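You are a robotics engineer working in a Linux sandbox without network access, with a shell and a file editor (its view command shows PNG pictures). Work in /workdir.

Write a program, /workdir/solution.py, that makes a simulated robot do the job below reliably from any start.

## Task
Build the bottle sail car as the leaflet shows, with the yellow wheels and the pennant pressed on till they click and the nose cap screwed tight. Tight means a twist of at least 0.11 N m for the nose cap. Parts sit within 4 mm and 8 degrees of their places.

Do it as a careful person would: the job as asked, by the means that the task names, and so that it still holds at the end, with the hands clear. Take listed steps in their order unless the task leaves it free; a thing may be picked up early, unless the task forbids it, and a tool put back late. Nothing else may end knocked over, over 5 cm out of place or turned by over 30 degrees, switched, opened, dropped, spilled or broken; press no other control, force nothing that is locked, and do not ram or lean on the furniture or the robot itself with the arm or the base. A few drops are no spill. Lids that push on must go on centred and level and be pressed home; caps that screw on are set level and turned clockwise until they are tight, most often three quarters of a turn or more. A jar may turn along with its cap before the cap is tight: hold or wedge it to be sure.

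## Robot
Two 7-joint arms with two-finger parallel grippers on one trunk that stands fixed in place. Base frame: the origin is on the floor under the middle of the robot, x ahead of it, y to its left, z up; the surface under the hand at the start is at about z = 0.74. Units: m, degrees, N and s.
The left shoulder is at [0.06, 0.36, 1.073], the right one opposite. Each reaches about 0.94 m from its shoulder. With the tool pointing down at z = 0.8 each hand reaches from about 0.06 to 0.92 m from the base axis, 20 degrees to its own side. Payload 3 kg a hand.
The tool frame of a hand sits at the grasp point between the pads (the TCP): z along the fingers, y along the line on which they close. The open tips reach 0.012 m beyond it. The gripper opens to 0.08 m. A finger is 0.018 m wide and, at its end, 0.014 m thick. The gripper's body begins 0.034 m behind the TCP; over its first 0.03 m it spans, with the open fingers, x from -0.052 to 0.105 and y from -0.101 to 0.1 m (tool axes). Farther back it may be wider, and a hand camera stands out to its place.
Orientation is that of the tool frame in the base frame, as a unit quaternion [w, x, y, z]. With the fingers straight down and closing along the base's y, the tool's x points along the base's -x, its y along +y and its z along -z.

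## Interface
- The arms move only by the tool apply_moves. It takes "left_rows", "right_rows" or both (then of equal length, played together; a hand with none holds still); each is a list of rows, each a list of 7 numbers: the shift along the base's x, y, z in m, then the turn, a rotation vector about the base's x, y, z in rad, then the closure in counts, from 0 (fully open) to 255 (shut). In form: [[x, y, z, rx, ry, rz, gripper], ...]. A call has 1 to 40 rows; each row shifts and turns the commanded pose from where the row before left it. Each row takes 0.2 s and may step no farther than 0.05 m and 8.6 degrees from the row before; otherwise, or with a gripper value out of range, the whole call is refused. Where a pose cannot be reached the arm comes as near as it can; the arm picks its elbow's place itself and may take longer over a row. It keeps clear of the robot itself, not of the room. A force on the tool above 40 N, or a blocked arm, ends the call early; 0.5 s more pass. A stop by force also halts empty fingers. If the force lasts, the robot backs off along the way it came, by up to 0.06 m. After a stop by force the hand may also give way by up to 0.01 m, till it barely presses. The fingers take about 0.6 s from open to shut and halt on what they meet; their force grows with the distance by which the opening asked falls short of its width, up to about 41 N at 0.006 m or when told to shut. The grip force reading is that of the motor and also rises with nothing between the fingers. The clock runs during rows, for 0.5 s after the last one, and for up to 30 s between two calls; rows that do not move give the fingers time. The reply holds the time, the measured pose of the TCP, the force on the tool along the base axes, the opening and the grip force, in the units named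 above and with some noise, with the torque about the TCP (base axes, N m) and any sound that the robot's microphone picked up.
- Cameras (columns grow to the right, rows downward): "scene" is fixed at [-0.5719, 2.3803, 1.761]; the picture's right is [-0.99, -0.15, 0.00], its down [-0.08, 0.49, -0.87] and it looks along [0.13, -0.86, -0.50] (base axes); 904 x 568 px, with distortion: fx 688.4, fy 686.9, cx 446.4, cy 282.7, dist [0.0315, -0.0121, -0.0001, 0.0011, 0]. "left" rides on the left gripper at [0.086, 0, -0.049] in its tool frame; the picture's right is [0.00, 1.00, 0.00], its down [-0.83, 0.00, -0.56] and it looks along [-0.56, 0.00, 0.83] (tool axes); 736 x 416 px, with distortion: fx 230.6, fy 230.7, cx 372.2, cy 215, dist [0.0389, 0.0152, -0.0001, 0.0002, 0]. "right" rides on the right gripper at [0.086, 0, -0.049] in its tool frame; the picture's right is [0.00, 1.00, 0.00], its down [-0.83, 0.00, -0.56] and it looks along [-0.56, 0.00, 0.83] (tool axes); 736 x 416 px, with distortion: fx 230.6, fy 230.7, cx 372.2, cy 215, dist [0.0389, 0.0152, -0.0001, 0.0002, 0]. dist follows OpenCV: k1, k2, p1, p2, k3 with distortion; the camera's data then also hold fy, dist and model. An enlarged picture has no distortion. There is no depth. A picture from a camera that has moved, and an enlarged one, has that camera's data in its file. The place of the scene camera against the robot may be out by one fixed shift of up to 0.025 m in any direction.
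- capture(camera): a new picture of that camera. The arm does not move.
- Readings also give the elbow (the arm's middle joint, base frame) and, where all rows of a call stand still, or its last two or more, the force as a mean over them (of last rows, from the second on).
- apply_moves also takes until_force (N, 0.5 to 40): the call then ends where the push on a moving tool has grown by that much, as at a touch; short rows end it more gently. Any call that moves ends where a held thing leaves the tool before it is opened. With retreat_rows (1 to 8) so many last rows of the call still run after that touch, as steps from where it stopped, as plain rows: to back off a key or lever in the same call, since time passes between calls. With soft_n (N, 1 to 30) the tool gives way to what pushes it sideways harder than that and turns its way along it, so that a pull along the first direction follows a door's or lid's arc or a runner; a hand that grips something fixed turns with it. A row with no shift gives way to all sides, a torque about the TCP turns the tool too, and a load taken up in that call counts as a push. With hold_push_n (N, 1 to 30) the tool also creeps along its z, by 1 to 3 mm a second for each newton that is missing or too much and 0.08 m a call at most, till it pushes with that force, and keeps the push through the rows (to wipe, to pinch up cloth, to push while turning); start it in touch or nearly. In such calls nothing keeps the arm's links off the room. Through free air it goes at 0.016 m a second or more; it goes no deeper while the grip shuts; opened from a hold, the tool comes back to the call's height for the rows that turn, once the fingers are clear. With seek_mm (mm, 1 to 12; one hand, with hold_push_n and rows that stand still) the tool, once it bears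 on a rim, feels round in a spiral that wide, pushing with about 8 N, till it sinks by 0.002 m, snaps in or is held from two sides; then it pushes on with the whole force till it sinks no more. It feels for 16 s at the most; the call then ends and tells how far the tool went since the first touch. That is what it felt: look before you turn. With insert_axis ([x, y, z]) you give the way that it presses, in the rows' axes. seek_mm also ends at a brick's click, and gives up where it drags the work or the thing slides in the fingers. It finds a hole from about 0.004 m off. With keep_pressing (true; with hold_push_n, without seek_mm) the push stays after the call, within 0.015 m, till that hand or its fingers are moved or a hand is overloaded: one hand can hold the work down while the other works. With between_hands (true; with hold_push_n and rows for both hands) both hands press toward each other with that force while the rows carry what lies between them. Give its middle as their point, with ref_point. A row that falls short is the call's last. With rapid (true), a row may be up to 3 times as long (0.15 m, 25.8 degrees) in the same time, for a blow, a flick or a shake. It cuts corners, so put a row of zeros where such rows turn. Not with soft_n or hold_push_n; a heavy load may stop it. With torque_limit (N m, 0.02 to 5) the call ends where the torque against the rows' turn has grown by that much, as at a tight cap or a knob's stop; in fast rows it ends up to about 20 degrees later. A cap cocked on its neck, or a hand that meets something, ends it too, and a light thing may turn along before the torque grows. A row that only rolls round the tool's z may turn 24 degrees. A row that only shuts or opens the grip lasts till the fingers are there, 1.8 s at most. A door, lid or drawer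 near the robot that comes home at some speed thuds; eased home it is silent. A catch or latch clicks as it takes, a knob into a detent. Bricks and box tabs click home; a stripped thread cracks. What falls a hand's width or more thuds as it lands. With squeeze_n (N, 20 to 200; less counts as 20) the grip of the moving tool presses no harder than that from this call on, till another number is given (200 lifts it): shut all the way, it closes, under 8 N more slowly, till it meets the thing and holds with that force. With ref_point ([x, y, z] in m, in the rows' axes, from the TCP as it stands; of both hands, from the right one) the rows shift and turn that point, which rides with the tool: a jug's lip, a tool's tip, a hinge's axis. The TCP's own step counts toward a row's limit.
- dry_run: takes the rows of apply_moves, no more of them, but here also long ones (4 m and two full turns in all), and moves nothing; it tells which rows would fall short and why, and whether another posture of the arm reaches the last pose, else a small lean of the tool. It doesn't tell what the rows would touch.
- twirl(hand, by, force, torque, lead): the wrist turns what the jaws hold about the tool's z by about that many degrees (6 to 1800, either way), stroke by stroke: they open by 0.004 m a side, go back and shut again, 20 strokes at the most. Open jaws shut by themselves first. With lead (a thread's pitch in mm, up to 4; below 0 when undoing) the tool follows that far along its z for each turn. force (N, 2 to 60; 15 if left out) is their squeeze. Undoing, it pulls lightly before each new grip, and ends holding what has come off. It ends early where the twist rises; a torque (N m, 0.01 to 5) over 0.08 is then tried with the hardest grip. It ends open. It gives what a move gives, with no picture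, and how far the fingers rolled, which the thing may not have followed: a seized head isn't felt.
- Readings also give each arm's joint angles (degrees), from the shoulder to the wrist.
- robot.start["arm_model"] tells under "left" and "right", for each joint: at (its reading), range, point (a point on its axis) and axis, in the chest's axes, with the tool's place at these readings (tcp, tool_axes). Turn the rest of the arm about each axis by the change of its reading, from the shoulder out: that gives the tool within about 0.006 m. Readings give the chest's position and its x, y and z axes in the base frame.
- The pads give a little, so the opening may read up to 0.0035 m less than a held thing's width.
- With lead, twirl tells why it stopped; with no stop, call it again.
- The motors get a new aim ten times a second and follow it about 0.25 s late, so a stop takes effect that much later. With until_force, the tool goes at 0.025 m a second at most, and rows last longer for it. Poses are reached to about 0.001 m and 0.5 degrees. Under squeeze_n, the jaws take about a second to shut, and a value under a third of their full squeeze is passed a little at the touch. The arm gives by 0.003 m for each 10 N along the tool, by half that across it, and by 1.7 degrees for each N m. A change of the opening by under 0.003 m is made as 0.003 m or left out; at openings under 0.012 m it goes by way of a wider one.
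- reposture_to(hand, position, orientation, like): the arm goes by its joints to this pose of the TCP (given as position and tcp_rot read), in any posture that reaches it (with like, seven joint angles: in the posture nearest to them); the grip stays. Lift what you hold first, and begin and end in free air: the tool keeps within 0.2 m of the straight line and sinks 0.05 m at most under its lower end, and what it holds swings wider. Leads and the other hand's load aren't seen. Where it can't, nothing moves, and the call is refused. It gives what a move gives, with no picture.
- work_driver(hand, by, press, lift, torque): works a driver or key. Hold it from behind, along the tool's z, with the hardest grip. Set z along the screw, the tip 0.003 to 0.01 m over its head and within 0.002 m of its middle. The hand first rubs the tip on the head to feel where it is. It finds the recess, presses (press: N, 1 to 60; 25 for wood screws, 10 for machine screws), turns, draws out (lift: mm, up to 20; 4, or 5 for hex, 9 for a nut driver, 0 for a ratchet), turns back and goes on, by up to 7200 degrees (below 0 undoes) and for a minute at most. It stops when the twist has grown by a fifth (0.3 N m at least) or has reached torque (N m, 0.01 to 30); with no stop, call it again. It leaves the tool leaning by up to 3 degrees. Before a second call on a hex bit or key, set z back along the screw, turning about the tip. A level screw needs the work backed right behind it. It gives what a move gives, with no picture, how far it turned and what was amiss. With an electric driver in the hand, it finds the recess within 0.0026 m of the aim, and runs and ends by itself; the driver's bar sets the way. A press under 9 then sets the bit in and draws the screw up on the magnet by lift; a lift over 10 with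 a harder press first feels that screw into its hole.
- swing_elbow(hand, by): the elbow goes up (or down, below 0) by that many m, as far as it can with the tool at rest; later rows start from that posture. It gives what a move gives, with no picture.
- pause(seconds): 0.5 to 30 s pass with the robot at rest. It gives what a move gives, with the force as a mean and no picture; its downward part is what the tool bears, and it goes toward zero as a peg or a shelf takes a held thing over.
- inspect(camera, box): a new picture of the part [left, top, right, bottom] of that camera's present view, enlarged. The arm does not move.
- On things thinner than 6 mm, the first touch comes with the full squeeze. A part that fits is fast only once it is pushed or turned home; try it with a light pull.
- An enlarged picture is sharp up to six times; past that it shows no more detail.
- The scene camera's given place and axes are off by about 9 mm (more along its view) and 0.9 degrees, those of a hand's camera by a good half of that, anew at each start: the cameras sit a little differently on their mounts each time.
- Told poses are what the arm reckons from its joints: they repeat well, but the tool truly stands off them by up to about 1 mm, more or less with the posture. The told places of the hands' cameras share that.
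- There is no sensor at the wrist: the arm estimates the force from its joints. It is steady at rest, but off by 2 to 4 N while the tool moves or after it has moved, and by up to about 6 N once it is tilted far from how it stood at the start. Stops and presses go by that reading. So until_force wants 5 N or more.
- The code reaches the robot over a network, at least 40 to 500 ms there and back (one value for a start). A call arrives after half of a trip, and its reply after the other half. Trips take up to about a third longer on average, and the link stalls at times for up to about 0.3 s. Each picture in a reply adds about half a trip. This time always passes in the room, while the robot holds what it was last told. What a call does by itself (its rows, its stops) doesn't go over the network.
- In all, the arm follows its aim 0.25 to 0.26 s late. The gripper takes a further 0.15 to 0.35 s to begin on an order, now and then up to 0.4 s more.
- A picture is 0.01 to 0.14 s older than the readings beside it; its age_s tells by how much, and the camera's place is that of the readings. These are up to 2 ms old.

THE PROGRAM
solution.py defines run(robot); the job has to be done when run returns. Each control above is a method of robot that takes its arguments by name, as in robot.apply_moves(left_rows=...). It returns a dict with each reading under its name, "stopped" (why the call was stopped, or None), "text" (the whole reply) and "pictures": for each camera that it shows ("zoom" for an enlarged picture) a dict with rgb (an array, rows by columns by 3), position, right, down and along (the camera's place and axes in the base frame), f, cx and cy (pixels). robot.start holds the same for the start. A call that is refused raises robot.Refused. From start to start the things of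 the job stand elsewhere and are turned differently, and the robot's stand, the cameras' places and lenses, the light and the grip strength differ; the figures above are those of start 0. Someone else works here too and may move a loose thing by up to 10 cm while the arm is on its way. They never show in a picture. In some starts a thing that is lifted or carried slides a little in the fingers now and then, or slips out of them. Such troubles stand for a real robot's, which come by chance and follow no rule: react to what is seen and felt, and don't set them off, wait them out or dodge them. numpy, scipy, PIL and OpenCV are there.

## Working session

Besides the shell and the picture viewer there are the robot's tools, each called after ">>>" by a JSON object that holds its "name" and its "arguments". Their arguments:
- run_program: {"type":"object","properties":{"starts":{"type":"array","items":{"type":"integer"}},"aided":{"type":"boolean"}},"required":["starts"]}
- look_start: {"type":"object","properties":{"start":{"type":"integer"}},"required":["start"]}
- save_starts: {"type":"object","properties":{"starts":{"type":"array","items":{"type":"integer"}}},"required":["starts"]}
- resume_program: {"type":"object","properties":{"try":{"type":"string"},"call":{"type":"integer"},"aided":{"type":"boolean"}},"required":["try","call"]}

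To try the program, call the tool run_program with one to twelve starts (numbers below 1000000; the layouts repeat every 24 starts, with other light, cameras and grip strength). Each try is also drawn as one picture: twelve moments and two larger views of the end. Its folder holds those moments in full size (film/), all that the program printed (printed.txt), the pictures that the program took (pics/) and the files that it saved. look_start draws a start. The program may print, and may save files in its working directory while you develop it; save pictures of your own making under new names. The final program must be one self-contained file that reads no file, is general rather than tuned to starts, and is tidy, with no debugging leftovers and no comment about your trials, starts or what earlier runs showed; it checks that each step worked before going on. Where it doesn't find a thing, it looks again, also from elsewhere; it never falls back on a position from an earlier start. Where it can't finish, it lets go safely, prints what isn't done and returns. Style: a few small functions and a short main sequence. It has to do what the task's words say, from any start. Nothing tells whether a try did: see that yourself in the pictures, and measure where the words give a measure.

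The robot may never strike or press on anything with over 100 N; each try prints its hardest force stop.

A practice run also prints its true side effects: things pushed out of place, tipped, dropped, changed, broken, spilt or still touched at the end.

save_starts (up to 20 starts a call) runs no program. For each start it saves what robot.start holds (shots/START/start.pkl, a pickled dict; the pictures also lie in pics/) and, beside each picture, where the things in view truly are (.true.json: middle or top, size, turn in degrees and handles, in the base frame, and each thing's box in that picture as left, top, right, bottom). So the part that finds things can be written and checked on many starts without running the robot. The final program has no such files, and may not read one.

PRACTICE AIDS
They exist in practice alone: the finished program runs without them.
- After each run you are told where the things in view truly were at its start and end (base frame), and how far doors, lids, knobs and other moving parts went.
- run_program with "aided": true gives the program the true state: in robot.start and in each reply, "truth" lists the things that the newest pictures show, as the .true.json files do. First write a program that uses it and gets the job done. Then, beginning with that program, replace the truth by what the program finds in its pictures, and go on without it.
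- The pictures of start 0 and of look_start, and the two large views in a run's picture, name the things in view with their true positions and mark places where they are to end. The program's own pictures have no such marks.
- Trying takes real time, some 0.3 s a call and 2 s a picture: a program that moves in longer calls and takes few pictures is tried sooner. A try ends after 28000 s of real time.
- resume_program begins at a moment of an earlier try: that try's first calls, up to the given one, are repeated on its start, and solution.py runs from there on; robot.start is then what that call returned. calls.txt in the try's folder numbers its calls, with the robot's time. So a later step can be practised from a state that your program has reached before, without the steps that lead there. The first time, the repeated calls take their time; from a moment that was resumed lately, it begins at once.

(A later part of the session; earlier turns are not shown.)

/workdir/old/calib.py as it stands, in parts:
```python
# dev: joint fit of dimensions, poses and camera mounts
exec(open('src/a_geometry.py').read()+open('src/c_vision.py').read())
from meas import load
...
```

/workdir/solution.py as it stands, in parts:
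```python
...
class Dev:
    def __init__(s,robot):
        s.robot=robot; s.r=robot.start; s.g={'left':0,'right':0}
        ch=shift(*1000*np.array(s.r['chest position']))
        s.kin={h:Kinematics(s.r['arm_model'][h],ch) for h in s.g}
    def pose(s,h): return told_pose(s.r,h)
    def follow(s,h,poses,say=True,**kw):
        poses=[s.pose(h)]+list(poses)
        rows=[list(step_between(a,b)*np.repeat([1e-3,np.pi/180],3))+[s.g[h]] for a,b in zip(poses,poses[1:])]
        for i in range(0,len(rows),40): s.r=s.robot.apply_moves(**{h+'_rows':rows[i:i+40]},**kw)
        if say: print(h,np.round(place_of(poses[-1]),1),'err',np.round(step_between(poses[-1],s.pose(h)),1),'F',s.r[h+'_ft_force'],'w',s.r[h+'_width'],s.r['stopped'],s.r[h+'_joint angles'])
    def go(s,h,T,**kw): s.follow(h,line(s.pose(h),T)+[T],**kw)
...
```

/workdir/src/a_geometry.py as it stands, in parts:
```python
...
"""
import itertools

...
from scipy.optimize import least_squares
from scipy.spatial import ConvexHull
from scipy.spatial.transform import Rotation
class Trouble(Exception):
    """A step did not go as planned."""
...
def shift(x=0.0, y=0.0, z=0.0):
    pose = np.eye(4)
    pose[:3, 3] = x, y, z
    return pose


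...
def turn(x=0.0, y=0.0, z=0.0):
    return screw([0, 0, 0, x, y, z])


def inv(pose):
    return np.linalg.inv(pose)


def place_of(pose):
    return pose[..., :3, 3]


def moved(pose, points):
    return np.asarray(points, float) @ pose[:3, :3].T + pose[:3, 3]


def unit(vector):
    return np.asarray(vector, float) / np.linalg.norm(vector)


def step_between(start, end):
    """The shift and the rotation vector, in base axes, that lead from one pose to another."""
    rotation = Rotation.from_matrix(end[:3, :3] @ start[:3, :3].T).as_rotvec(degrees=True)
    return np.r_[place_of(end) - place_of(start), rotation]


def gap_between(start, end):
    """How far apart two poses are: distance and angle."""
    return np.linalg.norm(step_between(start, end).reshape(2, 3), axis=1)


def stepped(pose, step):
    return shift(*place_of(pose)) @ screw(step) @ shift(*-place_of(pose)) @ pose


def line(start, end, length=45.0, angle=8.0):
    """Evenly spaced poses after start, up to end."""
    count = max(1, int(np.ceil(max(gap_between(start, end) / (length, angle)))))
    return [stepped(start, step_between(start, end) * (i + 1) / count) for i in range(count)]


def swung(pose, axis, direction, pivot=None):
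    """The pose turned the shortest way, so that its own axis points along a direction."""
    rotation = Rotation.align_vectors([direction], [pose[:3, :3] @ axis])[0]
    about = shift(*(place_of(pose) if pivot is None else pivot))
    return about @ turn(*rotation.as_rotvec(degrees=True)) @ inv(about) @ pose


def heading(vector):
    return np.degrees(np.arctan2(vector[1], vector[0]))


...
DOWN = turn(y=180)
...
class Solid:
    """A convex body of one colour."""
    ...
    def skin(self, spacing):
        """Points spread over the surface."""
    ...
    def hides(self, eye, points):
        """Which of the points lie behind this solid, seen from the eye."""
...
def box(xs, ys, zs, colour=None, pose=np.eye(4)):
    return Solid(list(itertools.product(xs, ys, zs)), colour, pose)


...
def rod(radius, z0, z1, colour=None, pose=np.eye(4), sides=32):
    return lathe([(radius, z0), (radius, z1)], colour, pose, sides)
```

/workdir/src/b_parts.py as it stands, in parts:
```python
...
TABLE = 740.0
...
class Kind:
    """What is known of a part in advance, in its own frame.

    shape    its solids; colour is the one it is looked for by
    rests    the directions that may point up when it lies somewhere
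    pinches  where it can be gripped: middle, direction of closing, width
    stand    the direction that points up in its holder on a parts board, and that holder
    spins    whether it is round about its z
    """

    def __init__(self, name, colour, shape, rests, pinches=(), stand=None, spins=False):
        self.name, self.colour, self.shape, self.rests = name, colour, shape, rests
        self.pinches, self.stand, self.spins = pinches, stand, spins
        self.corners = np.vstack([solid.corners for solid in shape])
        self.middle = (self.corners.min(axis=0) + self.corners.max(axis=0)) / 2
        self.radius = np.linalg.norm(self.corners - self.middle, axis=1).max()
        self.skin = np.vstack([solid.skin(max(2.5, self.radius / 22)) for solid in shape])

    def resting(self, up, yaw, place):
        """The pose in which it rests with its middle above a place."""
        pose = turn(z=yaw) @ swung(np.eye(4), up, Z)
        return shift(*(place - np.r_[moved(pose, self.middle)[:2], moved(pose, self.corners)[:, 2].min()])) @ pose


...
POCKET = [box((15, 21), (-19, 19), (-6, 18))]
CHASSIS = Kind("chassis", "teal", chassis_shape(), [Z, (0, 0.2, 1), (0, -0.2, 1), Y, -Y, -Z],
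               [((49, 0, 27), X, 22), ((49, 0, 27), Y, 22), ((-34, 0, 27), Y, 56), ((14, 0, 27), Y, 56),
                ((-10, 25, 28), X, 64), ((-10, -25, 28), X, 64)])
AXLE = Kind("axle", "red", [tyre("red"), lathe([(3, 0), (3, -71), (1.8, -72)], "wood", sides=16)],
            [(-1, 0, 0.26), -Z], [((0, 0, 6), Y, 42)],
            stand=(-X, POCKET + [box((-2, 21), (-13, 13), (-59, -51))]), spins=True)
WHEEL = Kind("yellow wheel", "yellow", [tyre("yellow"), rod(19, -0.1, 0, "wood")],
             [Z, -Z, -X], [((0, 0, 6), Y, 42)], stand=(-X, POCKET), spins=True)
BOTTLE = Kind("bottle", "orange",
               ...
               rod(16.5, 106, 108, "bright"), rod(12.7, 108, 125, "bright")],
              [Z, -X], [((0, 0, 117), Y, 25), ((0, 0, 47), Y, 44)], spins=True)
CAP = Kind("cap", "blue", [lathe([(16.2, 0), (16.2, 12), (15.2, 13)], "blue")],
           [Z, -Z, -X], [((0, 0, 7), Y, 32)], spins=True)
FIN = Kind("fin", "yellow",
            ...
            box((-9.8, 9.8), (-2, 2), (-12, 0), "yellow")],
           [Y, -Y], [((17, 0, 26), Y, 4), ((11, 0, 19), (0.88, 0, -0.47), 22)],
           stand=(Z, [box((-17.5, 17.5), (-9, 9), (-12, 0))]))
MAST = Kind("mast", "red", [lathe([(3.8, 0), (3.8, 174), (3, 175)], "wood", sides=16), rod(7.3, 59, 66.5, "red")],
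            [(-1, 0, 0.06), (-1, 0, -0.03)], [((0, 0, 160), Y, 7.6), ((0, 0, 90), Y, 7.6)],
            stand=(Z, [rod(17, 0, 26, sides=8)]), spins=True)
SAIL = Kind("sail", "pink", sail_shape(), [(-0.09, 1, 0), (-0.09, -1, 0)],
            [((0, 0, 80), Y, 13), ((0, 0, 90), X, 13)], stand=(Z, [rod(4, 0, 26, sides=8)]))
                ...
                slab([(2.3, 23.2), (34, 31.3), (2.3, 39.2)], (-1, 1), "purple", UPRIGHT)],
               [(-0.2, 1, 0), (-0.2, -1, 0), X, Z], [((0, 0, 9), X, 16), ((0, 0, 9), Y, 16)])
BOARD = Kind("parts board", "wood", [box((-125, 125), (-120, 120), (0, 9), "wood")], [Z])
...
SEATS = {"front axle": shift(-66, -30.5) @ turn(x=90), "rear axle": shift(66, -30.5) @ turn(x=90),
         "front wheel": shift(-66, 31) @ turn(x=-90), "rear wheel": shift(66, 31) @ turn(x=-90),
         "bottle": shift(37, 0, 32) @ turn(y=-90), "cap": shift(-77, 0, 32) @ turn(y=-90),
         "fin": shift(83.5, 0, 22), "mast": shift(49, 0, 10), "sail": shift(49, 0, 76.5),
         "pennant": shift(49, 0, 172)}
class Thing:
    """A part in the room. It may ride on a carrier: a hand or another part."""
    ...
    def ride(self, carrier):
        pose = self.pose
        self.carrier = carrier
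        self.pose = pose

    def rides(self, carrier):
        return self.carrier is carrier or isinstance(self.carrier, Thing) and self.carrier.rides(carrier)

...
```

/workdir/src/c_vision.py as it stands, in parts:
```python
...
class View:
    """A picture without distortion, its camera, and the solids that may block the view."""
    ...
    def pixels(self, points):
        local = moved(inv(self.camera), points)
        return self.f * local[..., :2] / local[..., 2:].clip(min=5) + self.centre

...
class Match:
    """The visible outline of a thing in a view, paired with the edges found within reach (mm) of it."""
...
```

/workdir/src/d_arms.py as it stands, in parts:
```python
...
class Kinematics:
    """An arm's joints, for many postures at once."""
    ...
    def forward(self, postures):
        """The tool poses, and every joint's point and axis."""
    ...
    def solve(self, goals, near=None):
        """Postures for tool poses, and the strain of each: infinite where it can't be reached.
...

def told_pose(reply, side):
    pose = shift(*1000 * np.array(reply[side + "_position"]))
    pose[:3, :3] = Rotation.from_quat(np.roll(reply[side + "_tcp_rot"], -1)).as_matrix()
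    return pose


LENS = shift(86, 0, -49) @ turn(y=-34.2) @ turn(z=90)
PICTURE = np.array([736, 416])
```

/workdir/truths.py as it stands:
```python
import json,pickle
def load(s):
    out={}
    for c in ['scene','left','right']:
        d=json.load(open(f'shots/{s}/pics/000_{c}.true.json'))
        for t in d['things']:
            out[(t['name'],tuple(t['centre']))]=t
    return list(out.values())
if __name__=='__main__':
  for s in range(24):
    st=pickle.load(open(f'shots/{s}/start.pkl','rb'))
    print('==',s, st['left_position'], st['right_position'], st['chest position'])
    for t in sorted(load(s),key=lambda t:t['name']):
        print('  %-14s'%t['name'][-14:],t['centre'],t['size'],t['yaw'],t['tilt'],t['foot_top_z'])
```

View /workdir/runs/007_start1/film/08_127s.png

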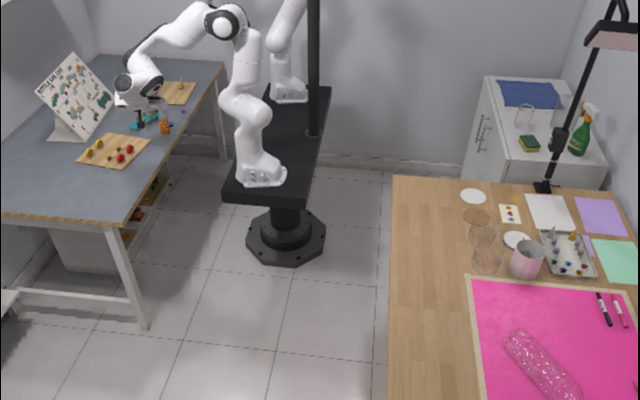

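```bash
cd /workdir && python - <<'EOF'
s=open('src/d_arms.py').read()
s=s[:s.index('def told_pose')]
s+='''LENS = shift(86, 0, -49) @ turn(y=-34.2) @ turn(z=90)
HAND_BODY = [box((-22, 22), (-104, 104), (-107, -33)), box((-56, -20), (-21, 21), (-82, -40)),
             box((20, 110), (-16, 16), (-84, -43)), rod(52, -260, -107, sides=8)]


@functools.lru_cache(None)
def fingers(width):
    """The fingers' solids at an opening, in the tool frame."""
    tip, shank = ((0, 12), (13, 12), (0, -8), (15, -8)), ((1, -8), (15, -8), (10, -34), (27, -34))
    return [Solid([(x, side * (width / 2 + y), z) for x in (-9, 9) for y, z in profile])
            for profile in (tip, shank) for side in (-1, 1)]


class Hand:
    """One arm with its gripper and its camera."""

    def __init__(self, cell, side):
        self.cell, self.side = cell, side
        chest = shift(*1000 * np.array(cell.reply["chest position"]))
        self.arm = Kinematics(cell.robot.start["arm_model"][side], chest)
        self.closure, self.mount, self.gains = 0, np.eye(4), np.ones(3)
        self.read()

    def read(self):
        reply, side = self.cell.reply, self.side
        self.pose = shift(*1000 * np.array(reply[side + "_position"]))
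        self.pose[:3, :3] = Rotation.from_quat(np.roll(reply[side + "_tcp_rot"], -1)).as_matrix()
        self.posture = np.array(reply[side + "_joint angles"])
        self.width, self.force = 1000 * reply[side + "_width"], np.array(reply[side + "_ft_force"])

    @property
    def other(self):
        return next(hand for hand in self.cell.hands if hand is not self)

    @property
    def load(self):
        return [thing for thing in self.cell.things if thing.rides(self)]

    @property
    def eye(self):
        return place_of(self.pose @ LENS)

    def follow(self, poses, **options):
        """Moves through poses, one to a row. Returns why it was stopped, if it was."""
        poses = [self.pose] + list(poses)
        rows = [[*map(float, step_between(a, b) * np.repeat([1e-3, np.pi / 180], 3)), self.closure]
                for a, b in zip(poses, poses[1:])]
        for first in range(0, len(rows), 40):
            self.cell.call("apply_moves", **{self.side + "_rows": rows[first:first + 40]}, **options)
            if self.cell.reply["stopped"]:
                return self.cell.reply["stopped"]
        return None

    def go(self, goal, length=20.0, angle=5.0, **options):
        return self.follow(line(self.pose, goal, length, angle), **options)

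    def set_jaws(self, width, **options):
        self.closure = int(np.clip(round(255 * (1 - width / 80)), 0, 255))
        self.follow([self.pose], **options)

    def view(self, point=None, radius=None):
        """A picture of all that the camera sees, or an enlarged one of a ball round a point."""
        window = np.array([0, 0, 736, 416])
        if point is not None:
            local = moved(inv(self.pose @ LENS @ self.mount), point)
            local[2] = max(local[2], 30)
            half = np.clip(230 * radius * np.linalg.norm(local) / local[2] ** 2, 35, 208) * np.array([736 / 416, 1])
            middle = (230 * local[:2] / local[2] + (372, 215)).clip(half, window[2:] - half)
            window = np.r_[middle - half, middle + half]
        picture = self.cell.robot.inspect(camera=self.side, box=[int(round(n)) for n in window])["pictures"]["zoom"]
        blockers = [(solid, hand.pose) for hand in self.cell.hands for solid in fingers(round(hand.width))]
        return View(picture, self.mount, self.gains, blockers + [(solid, self.other.pose) for solid in HAND_BODY])


class Cell:
    """The robot and the things that it knows of."""

    def __init__(self, robot):
        self.robot, self.reply, self.things = robot, robot.start, []
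        self.hands = self.left, self.right = Hand(self, "left"), Hand(self, "right")

    def call(self, control, **arguments):
        try:
            self.reply = getattr(self.robot, control)(**arguments)
        except self.robot.Refused as refusal:
            raise Trouble(f"the robot refused a move: {refusal}") from refusal
        for hand in self.hands:
            hand.read()

    def all(self, kind):
        return [thing for thing in self.things if thing.kind is kind]

    def floor(self, points):
        """The height of the table or the parts board under points."""
        heights = np.full(np.shape(points)[:-1], TABLE)
        for board in self.all(BOARD):
            heights[(np.abs(moved(inv(board.pose), points)[..., :2]) < (127, 122)).all(axis=-1)] = TABLE + 9
        return heights
'''
open('src/d_arms.py','w').write(s)
a=open('src/a_geometry.py').read().replace('import itertools','import functools\nimport itertools')
open('src/a_geometry.py','w').write(a)
EOF
cat > src/e_planning.py <<'EOF'


# ---------------------------------------------------------------- planning

def arm_balls(arm, postures):
    """The middles of balls, 62 mm in radius, that cover the wrist and the forearm."""
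    _, points, axes = arm.forward(np.atleast_2d(postures))
    elbow, wrist = points[:, 3], points[:, 5]
    return np.stack([wrist + 55 * axes[:, 5], wrist - 55 * axes[:, 5]]
                    + [wrist + share * (elbow - wrist) for share in (0.25, 0.5, 0.75)], axis=1)


class Room:
    """Tells how far a hand, at some opening and with some load, would be from everything else."""

    def __init__(self, hand, width, load=(), ignore=(), extra=(), alone=False):
        self.hand, other = hand, hand.other
        ignore = [*hand.load, *ignore, *(other.load if alone else ())]
        things = [thing for thing in hand.cell.things if thing not in ignore] + list(extra)
        self.points = np.vstack([np.zeros(3)] + [moved(thing.pose, thing.kind.skin) for thing in things])
        self.balls = np.zeros((1, 3))
        if not alone:
            self.points = np.vstack([self.points, moved(other.pose, hand_skin(round(other.width)))])
            self.balls = arm_balls(other.arm, other.posture)[0]
        solids = fingers(round(width)) + HAND_BODY
        solids += [box(*np.c_[thing.kind.corners.min(axis=0), thing.kind.corners.max(axis=0)],
                       pose=inv(hand.pose) @ thing.pose) for thing in load]
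        self.corners = np.vstack([solid.corners for solid in solids])
        self.planes = np.vstack([solid.planes for solid in solids])
        self.firsts = np.cumsum([0] + [len(solid.planes) for solid in solids[:-1]])
        self.tree = cKDTree(self.points)

    def at(self, tool, posture):
        corners, balls = moved(tool, self.corners), arm_balls(self.hand.arm, posture)[0]
        gap = min((corners[:, 2] - self.hand.cell.floor(corners)).min(), balls[:, 2].min() - TABLE - 62,
                  self.tree.query(balls, distance_upper_bound=120)[0].min() - 62,
                  np.linalg.norm(balls[:, None] - self.balls, axis=2).min() - 124)
        near = ((self.points > corners.min(axis=0) - 30) & (self.points < corners.max(axis=0) + 30)).all(axis=1)
        if gap > 0 and near.any():
            points = moved(inv(tool), self.points[near])
            heights = self.planes[:, :3] @ points.T + self.planes[:, 3:]
            gap = min(gap, min(solid.max(axis=0).min() for solid in np.split(heights, self.firsts[1:])))
        return min(gap, 30.0)


@functools.lru_cache(None)
def hand_skin(width):
    return np.vstack([solid.skin(7) for solid in fingers(width) + HAND_BODY])


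def joint_path(hand, start, posture, goal, goal_posture):
    """Tool poses, a row apart, that take the joints evenly from one posture to another."""
    tools = hand.arm.forward(np.linspace(posture, goal_posture, 80))[0]
    slips = np.linspace(step_between(tools[0], start), step_between(tools[-1], goal), 80)
    path = [start]
    for tool in map(stepped, tools, slips):
        if max(gap_between(path[-1], tool) / (32, 6.3)) > 1:
            path += line(path[-1], tool, 48, 8.4)
    return path[1:] + line(path[-1], goal)


def route(hand, goal):
    """A clear way to a pose: straight if it is near, else by the joints and as high as need be."""
    room = Room(hand, hand.width, hand.load)
    ends = [hand.pose, goal]
    postures, strains = hand.arm.solve(ends)
    if np.isinf(strains[1]):
        return None
    margin = min(15, room.at(hand.pose, hand.posture) - 1, room.at(goal, postures[1]) - 1)
    for height in (0, 30, 80, 150, 230, 320):
        level = min(place_of(end)[2] for end in ends) + height
        tops = [shift(z=max(0, level - place_of(end)[2])) @ end for end in ends]
        postures, strains = hand.arm.solve(tops)
        postures[0] = hand.arm.solve(tops[0], hand.posture)[0][0]
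        if np.isinf(strains[1]):
            continue
        path = line(ends[0], tops[0], 30) + joint_path(hand, tops[0], postures[0], tops[1], postures[1])
        path += line(tops[1], goal, 30)
        checks = [pose for a, b in zip(path, path[1:]) for pose in line(a, b, 20)]
        if all(room.at(tool, posture) >= margin for tool, posture in zip(checks, hand.arm.solve(checks)[0])):
            return path
    return None


def travel(hand, goal):
    path = route(hand, goal)
    if path is None:
        raise Trouble(f"the {hand.side} hand has no clear way")
    stop = hand.follow(path)
    if stop or max(gap_between(hand.pose, goal) / (4, 2)) > 1:
        raise Trouble(f"the {hand.side} hand did not arrive: {stop}")


def park(hand):
    outward = 1 if hand.side == "left" else -1
    travel(hand, shift(470, 390 * outward, 1080) @ DOWN)


def vantages(hand, point, distance, avoid=(), elevations=(30, 45, 65), targets=()):
    """Poses from which the camera sees a point, the best first: unblocked and unlike the eyes to avoid."""
    tools = []
    for azimuth, elevation, off_axis in itertools.product(range(0, 360, 20), elevations, (10, 30, 50)):
        frame = shift(*point) @ turn(z=azimuth) @ turn(y=elevation - 90 + off_axis) @ DOWN
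        tools.append(frame @ turn(y=-off_axis) @ shift(z=-distance) @ turn(y=off_axis) @ shift(*-place_of(LENS)))
    postures, costs = hand.arm.solve(tools)
    eyes = place_of(np.array(tools) @ LENS)
    costs += np.abs(postures - hand.posture).max(axis=1) / 400
    for eye in avoid:
        costs += 2 * ((eyes - point) @ unit(eye - point) / distance) ** 2
    bodies = [body for thing in hand.cell.things if thing not in targets for body in thing.bodies()]
    bodies += [(solid, hand.other.pose) for solid in fingers(round(hand.other.width)) + HAND_BODY]
    marks = point + 8 * np.vstack([np.eye(3), -np.eye(3)[:2]])
    room = Room(hand, hand.width, hand.load)
    usable = [i for i in np.argsort(costs)[:60] if costs[i] < np.inf and room.at(tools[i], postures[i]) > 20]
    for i in usable:
        costs[i] += 3 * np.any([solid.hides(moved(inv(pose), eyes[i]), moved(inv(pose), marks))
                                for solid, pose in bodies], axis=0).mean()
    return [tools[i] for i in sorted(usable, key=costs.__getitem__)]


def take_vantage(hand, point, distance, **wishes):
    """Brings the camera to a place from where it sees a point. Tells whether there was one."""
    for tool in vantages(hand, point, distance, **wishes)[:4]:
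        if route(hand, tool):
            travel(hand, tool)
            return True
    return False


Grip = collections.namedtuple("Grip", "tool width cost")


@functools.lru_cache(None)
def grips(kind):
    """The ways to hold a part: the tool's pose in the part's frame."""
    return [Grip(shift(*middle) @ swung(np.eye(4), Y, closing) @ turn(y=tilt) @ turn(z=flip) @ shift(z=-back),
                 width, 0.05 * back + 0.1 * rank)
            for rank, (middle, closing, width) in enumerate(kind.pinches) for tilt in range(0, 360, 15)
            for flip in ((0,) if kind.spins else (0, 180)) for back in (0, 4, 8)]


def alike_poses(kind, pose):
    """The poses in which a part would look and sit the same."""
    if not kind.spins:
        return np.array([pose])
    level = heading(pose[2, :2]) if abs(pose[2, 2]) < 0.99 else 0
    return np.array([pose @ turn(z=level + spin) for spin in range(0, 360, 15)])


def reaches(hand, thing, pose, opening, way=Z, alone=True):
    """For each grip: the cost of having the hand on a thing at a pose, and the best tool pose for it.

    The jaws are wider than the thing by opening there, and the hand comes and goes along way.
    """
    kind, stand_in = thing.kind, Thing(thing.kind, pose)
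    tools = np.array([alike_poses(kind, pose) @ grip.tool for grip in grips(kind)])
    tilts = np.degrees(np.arccos(-tools[..., 2, 2].clip(-1, 1)))
    costs, postures = np.full(tilts.shape, np.inf), np.zeros((*tilts.shape, 7))
    postures[tilts < 65], costs[tilts < 65] = hand.arm.solve(tools[tilts < 65])
    costs += 0.3 * (tilts / 45) ** 2 + 2 * tools[..., 2, 1] ** 2
    rooms = {width: Room(hand, min(80, width + opening), ignore=[thing], extra=[stand_in], alone=alone)
             for width in {grip.width for grip in grips(kind)}}
    best = [(np.inf, None)] * len(tools)
    for g, grip in enumerate(grips(kind)):
        for s in np.argsort(costs[g]):
            if costs[g, s] >= best[g][0]:
                break
            gap = rooms[grip.width].at(tools[g, s], postures[g, s])
            if gap > 0.8 and rooms[grip.width].at(shift(*20 * way) @ tools[g, s], postures[g, s]) > 0.8:
                best[g] = min(best[g], (costs[g, s] + 0.15 * max(0, 3 - gap), tools[g, s]), key=lambda b: b[0])
    return np.array([cost for cost, _ in best]), [tool for _, tool in best]
EOF
sed -i 's/^import functools/import collections\nimport functools/; s/from scipy.spatial import ConvexHull/from scipy.spatial import ConvexHull, cKDTree/' src/a_geometry.py
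cat > dev.py <<'EOF'


# ======== dev only
import pickle, base64, time, os
np.set_printoptions(precision=1, suppress=True, linewidth=200)
_N=[0]; _CELL=[None]
def six(T): return step_between(np.eye(4),T)
def draw(view,things,scene):
    im=(np.clip(view.rgb,0,1)**0.85*255).astype(np.uint8).copy()
    bodies=[b for t in {*scene,*things} for b in t.bodies()]
    for t in things:
        m=Match(view,t,1.0,bodies)
        for p,o,s in zip(view.pixels(moved(t.pose,m.points)),m.offsets,m.strengths):
            ok=abs(o)<max(1.2,0.6*m.scale)
            cv2.circle(im,tuple((p*16).round().astype(int)),16,(0,255,0) if ok and s>0.2 else (255,255,0) if ok else (255,0,0),-1,cv2.LINE_AA,4)
    return im[::-1,::-1]
_fit=fit
def fit(doubts,views,scene,reach,*a,**k):
    before=[t.pose for t in doubts]; t0=time.process_time()
    r=_fit(doubts,views,scene,reach,*a,**k)
    if _CELL[0] is not None and not getattr(fit,'quiet',False):
        _N[0]+=1; dt=time.process_time()-t0
        print(f'  fit#{_N[0]} t={_CELL[0].reply["t"]:.0f} ({dt:.1f}s)',*[f'{t.kind.name} {s:.2f} d={step_between(b,t.pose)}' for t,b,s in zip(doubts,before,r)])
        cv2.imwrite(f'fit{_N[0]:03d}.jpg',np.hstack([draw(v,list(doubts),scene) for v in views[-2:]])[...,::-1])
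    return r
_call=Cell.call; _init=Cell.__init__
def _i(self,robot): _init(self,robot); _CELL[0]=self; self.n=0
def _c(self,control,**a):
    _call(self,control,**a); r=self.reply
    extra={k:v for k,v in r.items() if k not in ('text','pictures','t','stopped') and not k.startswith(('left_','right_','chest'))}
    if r['stopped'] or extra: print('  ! t=%.1f'%r['t'],r['stopped'],extra)
Cell.__init__=_i; Cell.call=_c
KINDS={k.name:k for k in list(globals().values()) if isinstance(k,Kind)}
def state(h,tag=''): print(tag,h.side,'t=%.1f'%h.cell.reply['t'],place_of(h.pose),'w%.1f'%h.width,'F',h.force,'M',h.cell.reply[h.side+'_torque'])
def save(cell,name):
    idx=lambda c: None if c is None else c.side if isinstance(c,Hand) else cell.things.index(c)
    d=dict(things=[(t.kind.name,t.offset,idx(t.carrier),{k:v for k,v in t.__dict__.items() if k not in ('kind','offset','carrier')}) for t in cell.things],hands=[(h.closure,h.mount,h.gains) for h in cell.hands])
    pickle.dump(d,open(f'state_{name}.pkl','wb')); print('SAVED',name,'t=%.2f'%cell.reply['t'])
def restore(cell,blob):
    d=pickle.loads(base64.b64decode(blob))
    cell.things=[Thing(KINDS[n] if n in KINDS else holder_kind(KINDS[n.replace(' holder','')]),o) for n,o,c,e in d['things']]
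    for t,(n,o,c,e) in zip(cell.things,d['things']):
        t.carrier=None if c is None else getattr(cell,c) if isinstance(c,str) else cell.things[c]; t.__dict__.update(e)
    for h,(c,m,g) in zip(cell.hands,d['hands']): h.closure,h.mount,h.gains=c,m,g
EOF
cat > mk.py <<'EOF'
# mk.py [final | exp.py [state.pkl]]
import sys,glob,base64
src=''.join(open(f).read() for f in sorted(glob.glob('src/?_*.py')))
if sys.argv[1:2]!=['final']:
    src+=open('dev.py').read()
    if len(sys.argv)>2: src+='\nSTATE=%r\n'%base64.b64encode(open(sys.argv[2],'rb').read())
    if len(sys.argv)>1: src+=open(sys.argv[1]).read()
open('solution.py','w').write(src)
EOF
cat > lib.py <<'EOF'
import glob as _g
exec(''.join(open(f).read() for f in sorted(_g.glob('/workdir/src/?_*.py')))+open('/workdir/dev.py').read())
EOF
cat > fake.py <<'EOF'
# kinematic stand-in for the robot (dev only)
from lib import *
import truths
class Fake:
    class Refused(Exception): pass
    def __init__(s,n):
        s.start=pickle.load(open(f'/workdir/shots/{n}/start.pkl','rb')); s.r={k:v for k,v in s.start.items() if k!='arm_model'}; s.cell=None; s.calls=0
    def apply_moves(s,**k):
        s.calls+=1
        for h in s.cell.hands:
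            rows=k.get(h.side+'_rows')
            if not rows: continue
            T,q=h.pose,h.posture; assert len(rows)<=40
            for r in rows:
                assert np.linalg.norm(r[:3])<=.05 and np.linalg.norm(r[3:6])<=np.radians(8.6),r
                T=stepped(T,np.array(r[:6])/np.repeat([1e-3,np.pi/180],3))
                q,st=h.arm.solve(T,q); q=q[0]
                if np.isinf(st[0]): print('   fake: near limit',h.side,q)
            s.r=dict(s.r); s.r['t']+=0.2*len(rows)+0.8
            s.r[h.side+'_position']=list(place_of(T)/1000); s.r[h.side+'_tcp_rot']=list(np.roll(Rotation.from_matrix(T[:3,:3]).as_quat(),1)); s.r[h.side+'_joint angles']=list(q)
            w=80*(1-rows[-1][6]/255); s.r[h.side+'_width']=(max(w,getattr(h,'expect',0)) if rows[-1][6]==255 else w)/1000
        return s.r
EOF
cat > tw.py <<'EOF'
# world from truth (dev only)
def holder_kind(kind): return Kind(kind.name+' holder',None,kind.stand[1],[])
def truth_world(cell,T):
    out=[]
    for t in T:
        c=1000*np.array(t['centre']); n=t['name']; yaw=t['yaw']; z=1000*t['foot_top_z'][0]
        def put(k,up,yaw,z,hold=False):
            th=Thing(k,k.resting(up,yaw,np.r_[c[:2],z])); out.append(th)
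            if hold: out.append(Thing(holder_kind(k),th.pose))
        if 'chassis' in n: put(CHASSIS,Z,yaw,740)
        elif 'axle' in n: put(AXLE,-X,yaw-90,749,True)
        elif 'cap wheel' in n: put(WHEEL,-X,yaw+90,749,True)
        elif 'bottle' in n: put(BOTTLE,Z,0,z)
        elif 'nose cap' in n: put(CAP,Z,0,z)
        elif 'fin' in n: put(FIN,Z,yaw,749,True)
        elif 'sail mast' in n: put(MAST,Z,yaw,749,True)
        elif 'striped' in n: put(SAIL,Z,yaw,749,True)
        elif 'pennant' in n: put(PENNANT,(-0.2,1,0),yaw,float(740 if c[2]<750 else 749))
        elif 'board' in n: put(BOARD,Z,yaw,740)
        elif 'leaflet' in n: out.append(Thing(LEAFLET,shift(c[0],c[1],740)@turn(z=yaw+90)@shift(-96)))
    cell.things=out
EOF
cat > t1.py <<'EOF'
from fake import *
exec(open('tw.py').read())
r=Fake(1); cell=Cell(r); r.cell=cell; truth_world(cell,truths.load(1))
for t in cell.things: print(t.kind.name,place_of(t.pose),t.pose[:3,2],len(t.kind.skin))
for h in cell.hands:
    t0=time.time(); park(h); print(r.r['t'],time.time()-t0)
car=cell.all(CHASSIS)[0]; eyes=[]
for i in range(4):
    t0=time.time(); print(take_vantage(cell.left,car.middle,320,avoid=eyes,targets=[car])); eyes.append(cell.left.eye); print(cell.left.eye-car.middle,cell.left.pose[:3,2],r.r['t'],time.time()-t0)
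park(cell.left)
for k in (CHASSIS,AXLE,WHEEL,BOTTLE,CAP,FIN,MAST,SAIL,PENNANT):
  for h in cell.hands:
    t0=time.time(); th=cell.all(k)[0]; c,tools=reaches(h,th,th.pose,20); g=c.argmin(); print(k.name,h.side,np.isfinite(c).sum(),len(c),round(c[g],2),None if tools[g] is None else tools[g][:3,2],round(time.time()-t0,2))
EOF
python t1.py
```

```text
chassis [685.    1.9 746.2] [0. 0. 1.] 1850
axle [658.3 360.2 770. ] [-1.   0.1  0. ] 988
axle holder [658.3 360.2 770. ] [-1.   0.1  0. ] 724
axle [647.3 286.2 770. ] [-1.   0.1  0. ] 988
axle holder [647.3 286.2 770. ] [-1.   0.1  0. ] 724
bottle [547. 100. 740.] [0. 0. 1.] 3321
mast [ 752. -371.  749.] [0. 0. 1.] 420
mast holder [ 752. -371.  749.] [0. 0. 1.] 742
sail [ 731.4 -223.3  749. ] [0. 0. 1.] 1073
sail holder [ 731.4 -223.3  749. ] [0. 0. 1.] 134
fin [ 622.6 -347.5  761. ] [0. 0. 1.] 502
fin holder [ 622.6 -347.5  761. ] [0. 0. 1.] 446
yellow wheel [804.1 340.8 770. ] [ 1.  -0.1  0. ] 959
yellow wheel holder [804.1 340.8 770. ] [ 1.  -0.1  0. ] 390
yellow wheel [793.1 266.8 770. ] [ 1.  -0.1  0. ] 959
yellow wheel holder [793.1 266.8 770. ] [ 1.  -0.1  0. ] 390
cap [555.  21. 740.] [0. 0. 1.] 458
pennant [ 525.7 -101.8  748. ] [ 0.2 -1.   0. ] 365
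parts board [730. 274. 740.] [0. 0. 1.] 2046
parts board [ 675. -295.  740.] [0. 0. 1.] 2046
leaflet [913.5  12.  740. ] [0. 0. 1.] 1406
3.0 0.7203309535980225
5.0 0.4631814956665039
True
[-173.3  145.4  226.3] [ 0.2 -0.2 -1. ] 8.4 1.5158567428588867
True
[127.1 -46.3 290. ] [ 0.4 -0.1 -0.9] 13.600000000000001 1.835085153579712
True
[138.6 240.  160. ] [-0.1 -0.2 -1. ] 17.6 1.4164938926696777
True
[-260.4  -94.8  160. ] [ 0.2  0.1 -1. ] 22.8 1.8534178733825684
chassis left 117 864 0.0 [-0.  0. -1.] 1.88
chassis right 81 864 0.0 [-0.  0. -1.] 1.31
axle left 30 72 0.0 [-0.  0. -1.] 0.92
axle right 0 72 inf None 0.27
yellow wheel left 15 72 0.0 [ 0. -0. -1.] 0.65
yellow wheel right 0 72 inf None 0.28
bottle left 28 144 0.0 [ 0. -0. -1.] 3.53
bottle right 28 144 0.0 [ 0. -0. -1.] 2.71
cap left 3 72 0.0 [-0. -0. -1.] 1.59
cap right 3 72 0.0 [ 0.  0. -1.] 1.39
fin left 0 288 inf None 0.23
fin right 52 288 0.0 [ 0. -0. -1.] 0.55
mast left 0 144 inf None 0.58
mast right 32 144 0.0 [-0.  0. -1.] 1.83
sail left 8 288 1.23 [ 0.9  0.  -0.5] 0.23
sail right 66 288 0.0 [-0. -0. -1.] 0.56
pennant left 0 288 inf None 0.3
pennant right 0 288 inf None 0.18
```

```bash
cd /workdir && python - <<'EOF'
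s=open('src/e_planning.py').read()
s=s[:s.index('Grip = collections')]
s+='''Grip = collections.namedtuple("Grip", "tool width cost")


@functools.lru_cache(None)
def grips(kind):
    """The ways to hold a part: the tool's pose in the part's frame."""
    return [Grip(shift(*middle) @ swung(np.eye(4), Y, closing) @ turn(y=tilt) @ turn(z=flip) @ shift(aside, 0, -back),
                 width, 0.04 * (back + abs(aside)) + 0.1 * rank)
            for rank, (middle, closing, width) in enumerate(kind.pinches) for tilt in range(0, 360, 15)
            for flip in ((0,) if kind.spins else (0, 180))
            for aside, back in ((0, 0), (0, 4), (0, 8), (5, 8), (-5, 8))]


def alike_poses(kind, pose):
    """The poses in which a part would look and sit the same."""
    if not kind.spins:
        return np.array([pose])
    level = heading(pose[2, :2]) if abs(pose[2, 2]) < 0.99 else 0
    return np.array([pose @ turn(z=level + spin) for spin in range(0, 360, 15)])


class Reach:
    """What it costs to have a hand on a thing at some pose, for each of the thing's grips.

    The jaws are wider than the thing by opening there, and the hand comes and goes along way.
    """

    def __init__(self, hand, thing, pose, opening, way=Z, alone=True):
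        self.hand, self.pose, self.way, self.grips = hand, pose, way, grips(thing.kind)
        self.tools = alike_poses(thing.kind, pose)[None] @ np.array([grip.tool for grip in self.grips])[:, None]
        tilts = np.degrees(np.arccos(-self.tools[..., 2, 2].clip(-1, 1)))
        self.costs, self.postures = np.full(tilts.shape, np.inf), np.zeros((*tilts.shape, 7))
        self.postures[tilts < 65], self.costs[tilts < 65] = hand.arm.solve(self.tools[tilts < 65])
        self.costs += 0.3 * (tilts / 45) ** 2 + 2 * self.tools[..., 2, 1] ** 2
        self.least = self.costs.min(axis=1)
        self.rooms = {width: Room(hand, min(80, width + opening), (), [thing], [Thing(thing.kind, pose)], alone)
                      for width in {grip.width for grip in self.grips}}
        self.best = functools.lru_cache(None)(self.best)

    def best(self, index):
        """The cost of a grip with the room round it taken into account, and the tool's pose for it."""
        best, room = (np.inf, None), self.rooms[self.grips[index].width]
        for spin in np.argsort(self.costs[index]):
            cost, tool, posture = self.costs[index, spin], self.tools[index, spin], self.postures[index, spin]
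            if cost >= best[0]:
                break
            gap = room.at(tool, posture)
            cost += 0.15 * max(0, 3 - gap)
            if gap > 0.8 and cost < best[0] and room.at(shift(*20 * self.way) @ tool, posture) > 0.8:
                best = cost, tool
        return best


def choose_grip(*reaches):
    """The cheapest grip that serves for all the reaches: its cost and its number."""
    own = np.array([grip.cost for grip in reaches[0].grips])
    bounds, best = own + sum(reach.least for reach in reaches), (np.inf, -1)
    for index in np.argsort(bounds):
        if bounds[index] >= best[0]:
            break
        if all(reach.best(index)[0] < np.inf for reach in reaches):
            best = min(best, (own[index] + sum(reach.best(index)[0] for reach in reaches), index))
    return best
'''
open('src/e_planning.py','w').write(s)
p=open('src/b_parts.py').read()
p=p.replace("[((0, 0, 9), X, 16), ((0, 0, 9), Y, 16)])","[((0, 0, 8), closing, 16) for closing in ((1, 0.2, 0), (1, -0.2, 0), Y)])")
open('src/b_parts.py','w').write(p)
EOF
cat > src/f_handling.py <<'EOF'


# ---------------------------------------------------------------- looking

def lying_doubt(thing):
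    """How far a thing that rests somewhere may be from where it is thought to be."""
    return shift(*thing.middle), np.array([8, 8, 2, 3, 3, 10])


def held_doubt(hand):
    return hand.pose, np.array([4, 0.7, 4, 3, 6, 3])


def calibrate(hand, thing):
    """Finds how the camera sits on the hand, from several views of a thing that stays put."""
    views = []
    for _ in range(4):
        if take_vantage(hand, thing.middle, 300, avoid=[place_of(view.camera) for view in views], targets=[thing]):
            views.append(hand.view(thing.middle, 100))
    for reach in (12, 3):
        score, = fit({thing: lying_doubt(thing)}, views, hand.cell.things, reach, views, np.repeat([4, 0.5], 3))
    hand.mount = inv(views[0].told) @ views[0].camera
    return score
EOF
cat > e4.py <<'EOF'
def run(robot):
    cell=Cell(robot); truth_world(cell,TRUTH); L,R=cell.hands
    car=cell.all(CHASSIS)[0]
    park(R); calibrate(L,car); print(six(L.mount),six(car.pose)); park(L); calibrate(R,car); print(six(R.mount),six(car.pose))
    save(cell,'cal')
    level=shift(600,0,900)@turn(z=180)
    a=Reach(R,car,car.pose,16); b=Reach(R,car,level,0)
    ok=np.array([g.width==64 and abs(g.tool[1,2]+0.707)<0.01 and g.tool[1,3]>0 and g.tool[2,0]>0 for g in a.grips]); b.least=np.where(ok,b.least,np.inf)
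    c,i=choose_grip(a,b); g=a.grips[i]; print(c,i,g)
    def grasp(h,th,tool,width,opening,squeeze):
        rel=inv(th.pose)@tool
        h.set_jaws(min(80,width+opening)); state(h,'open')
        travel(h,shift(z=45)@tool)
        fit({th:lying_doubt(th)},[h.view(th.middle,th.kind.radius)],cell.things,6)
        tool=th.pose@rel
        h.go(shift(z=20)@tool); h.go(tool,5,until_force=8); print('err',step_between(tool,h.pose)); state(h)
        h.set_jaws(0,squeeze_n=squeeze); state(h,'shut'); th.ride(h)
        h.go(shift(z=40)@h.pose,8); state(h,'lifted')
        fit({th:held_doubt(h)},[h.view(th.middle,th.kind.radius)],cell.things,6)
    grasp(R,car,a.best(i)[1],64,16,200)
    travel(R,level@inv(car.offset)); state(R)
    fit({car:held_doubt(R)},[R.view(car.middle,100)],cell.things,6)
    axle=cell.all(AXLE)[1]; seat=car.pose@SEATS['rear axle']
    a=Reach(L,axle,axle.pose,20); b=Reach(L,axle,seat,10,seat[:3,2],False)
    c,i=choose_grip(a,b); print(c,i,a.best(i)[1][:3,:3],b.best(i)[1][:3,:3])
    grasp(L,axle,a.best(i)[1],42,20,200)
    goal=shift(*seat[:3,2]*95)@b.best(i)[1]
    travel(L,goal); save(cell,'hover')
    mouth=place_of(seat)
    vs=[L.view(mouth+seat[:3,2]*40,90),R.view(mouth,70)]
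    fit({axle:held_doubt(L),car:held_doubt(R)},vs[:1],cell.things,5)
    fit({axle:held_doubt(L),car:held_doubt(R)},vs,cell.things,3,vs[1:],np.repeat([1,.15],3))
    T=L.pose
    for d in ([.3,0,0],[.3,0,0],[-.3,0,0],[-.3,0,0],[0,0,.3],[0,0,.3],[0,0,-.3],[0,0,-.3],[0,1,0],[0,-1,0],[0,-5,0],[0,5,0],[0,0,0]):
        P=L.pose; L.follow([shift(*d)@P]); print(d,np.array2string(step_between(P,L.pose),precision=2),L.force)
EOF
cat > mke.sh <<'EOF'
#!/bin/bash
# mke.sh exp.py start [state.pkl]
python - <<PY
import truths
open('/tmp/exp.py','w').write(open('tw.py').read()+'TRUTH=%r\n'%truths.load($2)+open('$1').read())
PY
python mk.py /tmp/exp.py $3
EOF
chmod +x mke.sh; ./mke.sh e4.py 1
cat > t2.py <<'EOF'
from fake import *
exec(open('/tmp/exp.py').read())
r=Fake(1); _c0=Cell.__init__
def ci(s,robot): _c0(s,robot); robot.cell=s
Cell.__init__=ci
Hand.view=lambda s,*a: type('V',(),dict(camera=s.pose@LENS,told=s.pose@LENS))
fit=lambda d,*a,**k:[1]*len(d)
save=lambda *a:0
Hand.expect=42
t=time.time(); run(r); print(time.time()-t)
EOF
python t2.py
```

```text
Traceback (most recent call last):
  File "/workdir/t2.py", line 10, in <module>
    t=time.time(); run(r); print(time.time()-t)
                   ~~~^^^
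  File "<string>", line 26, in run
  File "<string>", line 811, in calibrate
  File "<string>", line 833, in fit
  File "<string>", line 434, in fit
  File "<string>", line 383, in __init__
  File "<string>", line 383, in <genexpr>
  File "<string>", line 343, in outline
AttributeError: type object 'V' has no attribute 'pixels'
```

```bash
cd /workdir && sed -i "s/^from lib import \*/exec(open('\/workdir\/lib.py').read())/" fake.py && sed -i "s/^from fake import \*/exec(open('fake.py').read())/" t1.py t2.py && python t2.py 2>&1 | head -30
```

```text
[ 0. -0.  0. -0.  0.  0.] [ 685.     1.9  746.2   -0.    -0.  -112. ]
[-0.  0.  0.  0. -0. -0.] [ 685.     1.9  746.2   -0.    -0.  -112. ]
inf -1 Grip(tool=array([[ -0. ,  -1. ,  -0. , -10. ],
       [  1. ,  -0. ,   0.3, -31.9],
       [ -0.3,  -0. ,   1. ,  21.6],
       [  0. ,   0. ,   0. ,   1. ]]), width=64, cost=1.02)
Traceback (most recent call last):
  File "/workdir/t2.py", line 10, in <module>
    t=time.time(); run(r); print(time.time()-t)
                   ~~~^^^
  File "<string>", line 42, in run
  File "<string>", line 33, in grasp
ValueError: matmul: Input operand 1 does not have enough dimensions (has 0, gufunc core with signature (n?,k),(k,m?)->(n?,m?) requires 1)
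```

```bash
cd /workdir && cat >> src/e_planning.py <<'EOF'


def outline_points(cell, thing):
    """Points on a thing and on all that rides on it, in its own frame."""
    group = [thing] + [other for other in cell.things if other.rides(thing)]
    return np.vstack([moved(inv(thing.pose) @ each.pose, np.r_[each.kind.corners, each.kind.skin]) for each in group])


def free_spot(cell, thing, up, yaw, near=MIDDLE):
    """Where on the table a thing can rest, turned so, with room round it: a cost and the pose."""
    pose = turn(z=yaw) @ swung(np.eye(4), up, Z) @ shift(*-thing.kind.middle)
    points = moved(pose, outline_points(cell, thing))
    foot = np.unique((points[:, :2] / 12).round(), axis=0) * 12
    others = [other for other in cell.things if other is not thing and not other.rides(thing)]
    taken = cKDTree(np.vstack([moved(other.pose, other.kind.skin)[:, :2] for other in others]))
    places = near + np.array(list(itertools.product(range(-160, 200, 15), range(-240, 241, 15))))
    feet = places[:, None] + foot
    gaps = np.minimum(taken.query(feet, distance_upper_bound=60)[0], feet @ cell.edge[:2] - cell.edge[2] - 10).min(axis=1)
    costs = np.where(gaps > 12, np.linalg.norm(places - near, axis=1) / 250 + (50 - gaps).clip(0) / 50, np.inf)
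    return costs.min(), shift(*places[costs.argmin()], TABLE - points[:, 2].min()) @ pose


def plan_regrip(cell, thing, starts, ends):
    """Where to set a thing down on the way, so that it can be taken anew with a grip that suits the ends.

    starts and ends give the reaches for each hand. Returns the hand, its grip's number and the stop's reach.
    """
    best, kind = (np.inf, None), thing.kind
    stops = [free_spot(cell, thing, up, yaw) for up in kind.stops
             for yaw in ((0,) if kind.spins and abs(up[2]) == 1 else range(0, 360, 30))]
    for cost, pose in sorted(stops, key=lambda stop: stop[0]):
        if cost >= best[0]:
            break
        there = {hand: Reach(hand, thing, pose, OPENING) for hand in {*starts, *ends}}
        cost += min(choose_grip(there[hand], *ends[hand])[0] for hand in ends)
        for hand in starts:
            if cost < best[0]:
                extra, index = choose_grip(starts[hand], there[hand])
                best = min(best, (cost + extra, (hand, index, there[hand])), key=lambda plan: plan[0])
    return best
EOF
python - <<'EOF'
s=open('src/e_planning.py').read()
s=s.replace('''planning

def arm_balls''','''planning

MIDDLE = np.array([600.0, 0.0])  # where both hands reach best
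OPENING = 18  # how much wider than a thing the jaws are when they come to it


def arm_balls''')
open('src/e_planning.py','w').write(s)
p=open('src/b_parts.py').read()
p=p.replace('''    def __init__(self, name, colour, shape, rests, pinches=(), stand=None, spins=False):
        self.name, self.colour, self.shape, self.rests = name, colour, shape, rests
''','''    def __init__(self, name, colour, shape, stops, falls=(), pinches=(), stand=None, spins=False):
        self.name, self.colour, self.shape = name, colour, shape
        self.stops, self.rests = stops, [*stops, *falls]
''').replace('''    rests    the directions that may point up when it lies somewhere
''','''    stops    the directions that may point up when it is set down
    falls    those that may point up besides when it has fallen
''')
p=p.replace("[Z, (0, 0.2, 1), (0, -0.2, 1), Y, -Y, -Z],","[Z], [Y, -Y, -Z],")
p=p.replace("[(-1, 0, 0.26), -Z], [","[(-1, 0, 0.26), -Z], [], [").replace("[Z, -Z, -X], [((0, 0, 6)","[Z, -Z, -X], [], [((0, 0, 6)")
p=p.replace("[Z, -X], [((0, 0, 117)","[Z, -X], [], [((0, 0, 117)").replace("[Z, -Z, -X], [((0, 0, 7)","[Z, -X], [-Z], [((0, 0, 7)")
p=p.replace("[Y, -Y], [((17","[Y, -Y], [], [((17").replace("[(-1, 0, 0.06), (-1, 0, -0.03)], [","[(-1, 0, 0.03)], [(-1, 0, -0.06)], [")
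p=p.replace("[(-0.09, 1, 0), (-0.09, -1, 0)],","[(-0.09, 1, 0), (-0.09, -1, 0)], [],").replace("[(-0.2, 1, 0), (-0.2, -1, 0), X, Z], [","[(-0.2, 1, 0), (-0.2, -1, 0)], [X, Z],\n               [")
open('src/b_parts.py','w').write(p)
EOF
cat >> src/f_handling.py <<'EOF'


def check(hand, thing, reach=6):
    """Measures anew where a thing is, with one picture from where the hand stands."""
    doubt = held_doubt(thing.carrier) if isinstance(thing.carrier, Hand) else lying_doubt(thing)
    score, = fit({thing: doubt}, [hand.view(thing.middle, thing.kind.radius)], hand.cell.things, reach)
    if score < 0.4:
        raise Trouble(f"the {thing.kind.name} is not where it was")


# ---------------------------------------------------------------- handling

def pick(reach, thing, index):
    """Takes a thing with one of its grips and lifts it."""
    hand, grip, tool = reach.hand, reach.grips[index], reach.best(index)[1]
    relative = inv(thing.pose) @ tool
    hand.set_jaws(min(80, grip.width + OPENING))
    travel(hand, shift(z=45) @ tool)
    check(hand, thing)
    tool = thing.pose @ relative
    hand.go(shift(z=15) @ tool)
    if hand.go(tool, 4, until_force=8):
        raise Trouble(f"the fingers met something at the {thing.kind.name}")
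    hand.set_jaws(0, squeeze_n=200)
    state(hand, "shut")
    thing.ride(hand)
    hand.go(shift(z=40) @ hand.pose, 8)
    check(hand, thing)


def let_go(hand, way=Z, opening=10):
    """Opens the jaws and draws the hand away."""
    for thing in hand.load:
        if thing.carrier is hand:
            thing.ride(None)
    hand.set_jaws(min(80, hand.width + opening))
    hand.go(shift(*40 * way) @ hand.pose, 10)


def aim_for(reach, thing, index):
    """The pose of a held thing that goes with the tool's pose planned for it."""
    return reach.best(index)[1] @ inv(reach.grips[index].tool)


def put(hand, thing, pose):
    """Sets a held thing down on the table."""
    travel(hand, shift(z=30) @ pose @ inv(thing.offset))
    check(hand, thing)
    tool = pose @ inv(thing.offset)
    hand.go(shift(z=4) @ tool, 10)
    hand.go(shift(z=-1.5) @ tool, 1.5, until_force=6)
    state(hand, "put")
    let_go(hand)
    check(hand, thing)


def fetch(cell, thing, ends):
    """Gets a thing into a hand with a grip that suits that hand's ends, setting it down on the way if need be."""
    for _ in range(3):
        starts = {hand: Reach(hand, thing, thing.pose, OPENING) for hand in cell.hands if not hand.load}
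        cost, index, hand = min(((*choose_grip(starts[hand], *ends[hand]), hand) for hand in ends), key=lambda c: c[0])
        print("direct", cost, hand.side)
        if cost < np.inf:
            if not hand.other.load:
                park(hand.other)
            pick(starts[hand], thing, index)
            return hand, index
        cost, plan = plan_regrip(cell, thing, starts, ends)
        if plan is None:
            break
        hand, index, stop = plan
        print("regrip", cost, hand.side, six(stop.pose))
        if not hand.other.load:
            park(hand.other)
        pick(starts[hand], thing, index)
        put(hand, thing, aim_for(stop, thing, index))
    raise Trouble(f"no grip on the {thing.kind.name} serves")
EOF
python - <<'EOF'
s=open('src/e_planning.py').read()
s=s.replace('''    travel(hand, shift(470, 390 * outward, 1080) @ DOWN)''','''    goal = shift(470, 390 * outward, 1080) @ DOWN
    if gap_between(hand.pose, goal)[0] > 5:
        travel(hand, goal)''')
open('src/e_planning.py','w').write(s)
EOF
cat > e4.py <<'EOF'
def run(robot):
    cell=Cell(robot); truth_world(cell,TRUTH); L,R=cell.hands; cell.edge=np.array([1,0,490.])
    car=cell.all(CHASSIS)[0]
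    park(R); calibrate(L,car); print(six(L.mount),six(car.pose)); park(L); calibrate(R,car); print(six(R.mount),six(car.pose))
    save(cell,'cal')
    level=shift(600,0,900)@turn(z=180)
    b=Reach(R,car,level,0)
    ok=np.array([g.width==64 and abs(g.tool[1,2]+0.707)<0.01 and g.tool[1,3]>0 and g.tool[2,0]>0 for g in b.grips]); b.least=np.where(ok,b.least,np.inf)
    h,i=fetch(cell,car,{R:[b]}); print(b.grips[i])
    travel(R,level@inv(car.offset)); state(R); check(R,car); save(cell,'held')
    axle=cell.all(AXLE)[1]; seat=car.pose@SEATS['rear axle']
    b=Reach(L,axle,seat,10,seat[:3,2],False)
    h,i=fetch(cell,axle,{L:[b]}); print(b.best(i)[1][:3,:3])
    goal=shift(*seat[:3,2]*90)@b.best(i)[1]
    travel(L,goal); 
    mouth=place_of(seat)
    vs=[L.view(mouth+seat[:3,2]*40,90),R.view(mouth,70)]
    fit({axle:held_doubt(L),car:held_doubt(R)},vs[:1],cell.things,5)
    fit({axle:held_doubt(L),car:held_doubt(R)},vs,cell.things,3,vs[1:],np.repeat([1,.15],3))
    T=L.pose
    for d in ([.3,0,0],[.3,0,0],[-.3,0,0],[-.3,0,0],[0,0,.3],[0,0,.3],[0,0,-.3],[0,0,-.3],[0,1,0],[0,-1,0],[0,-5,0],[0,5,0],[0,0,0]):
        P=L.pose; L.follow([shift(*d)@P]); print(d,np.array2string(step_between(P,L.pose),precision=2),L.force)
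    save(cell,'hover')
EOF
./mke.sh e4.py 1; python t2.py 2>&1 | head -30
```

```text
[ 0. -0.  0. -0.  0.  0.] [ 685.     1.9  746.2   -0.    -0.  -112. ]
[-0.  0.  0.  0. -0. -0.] [ 685.     1.9  746.2   -0.    -0.  -112. ]
direct inf right
Traceback (most recent call last):
  File "/workdir/t2.py", line 10, in <module>
    t=time.time(); run(r); print(time.time()-t)
                   ~~~^^^
  File "<string>", line 31, in run
  File "<string>", line 939, in fetch
Trouble: no grip on the chassis serves
```

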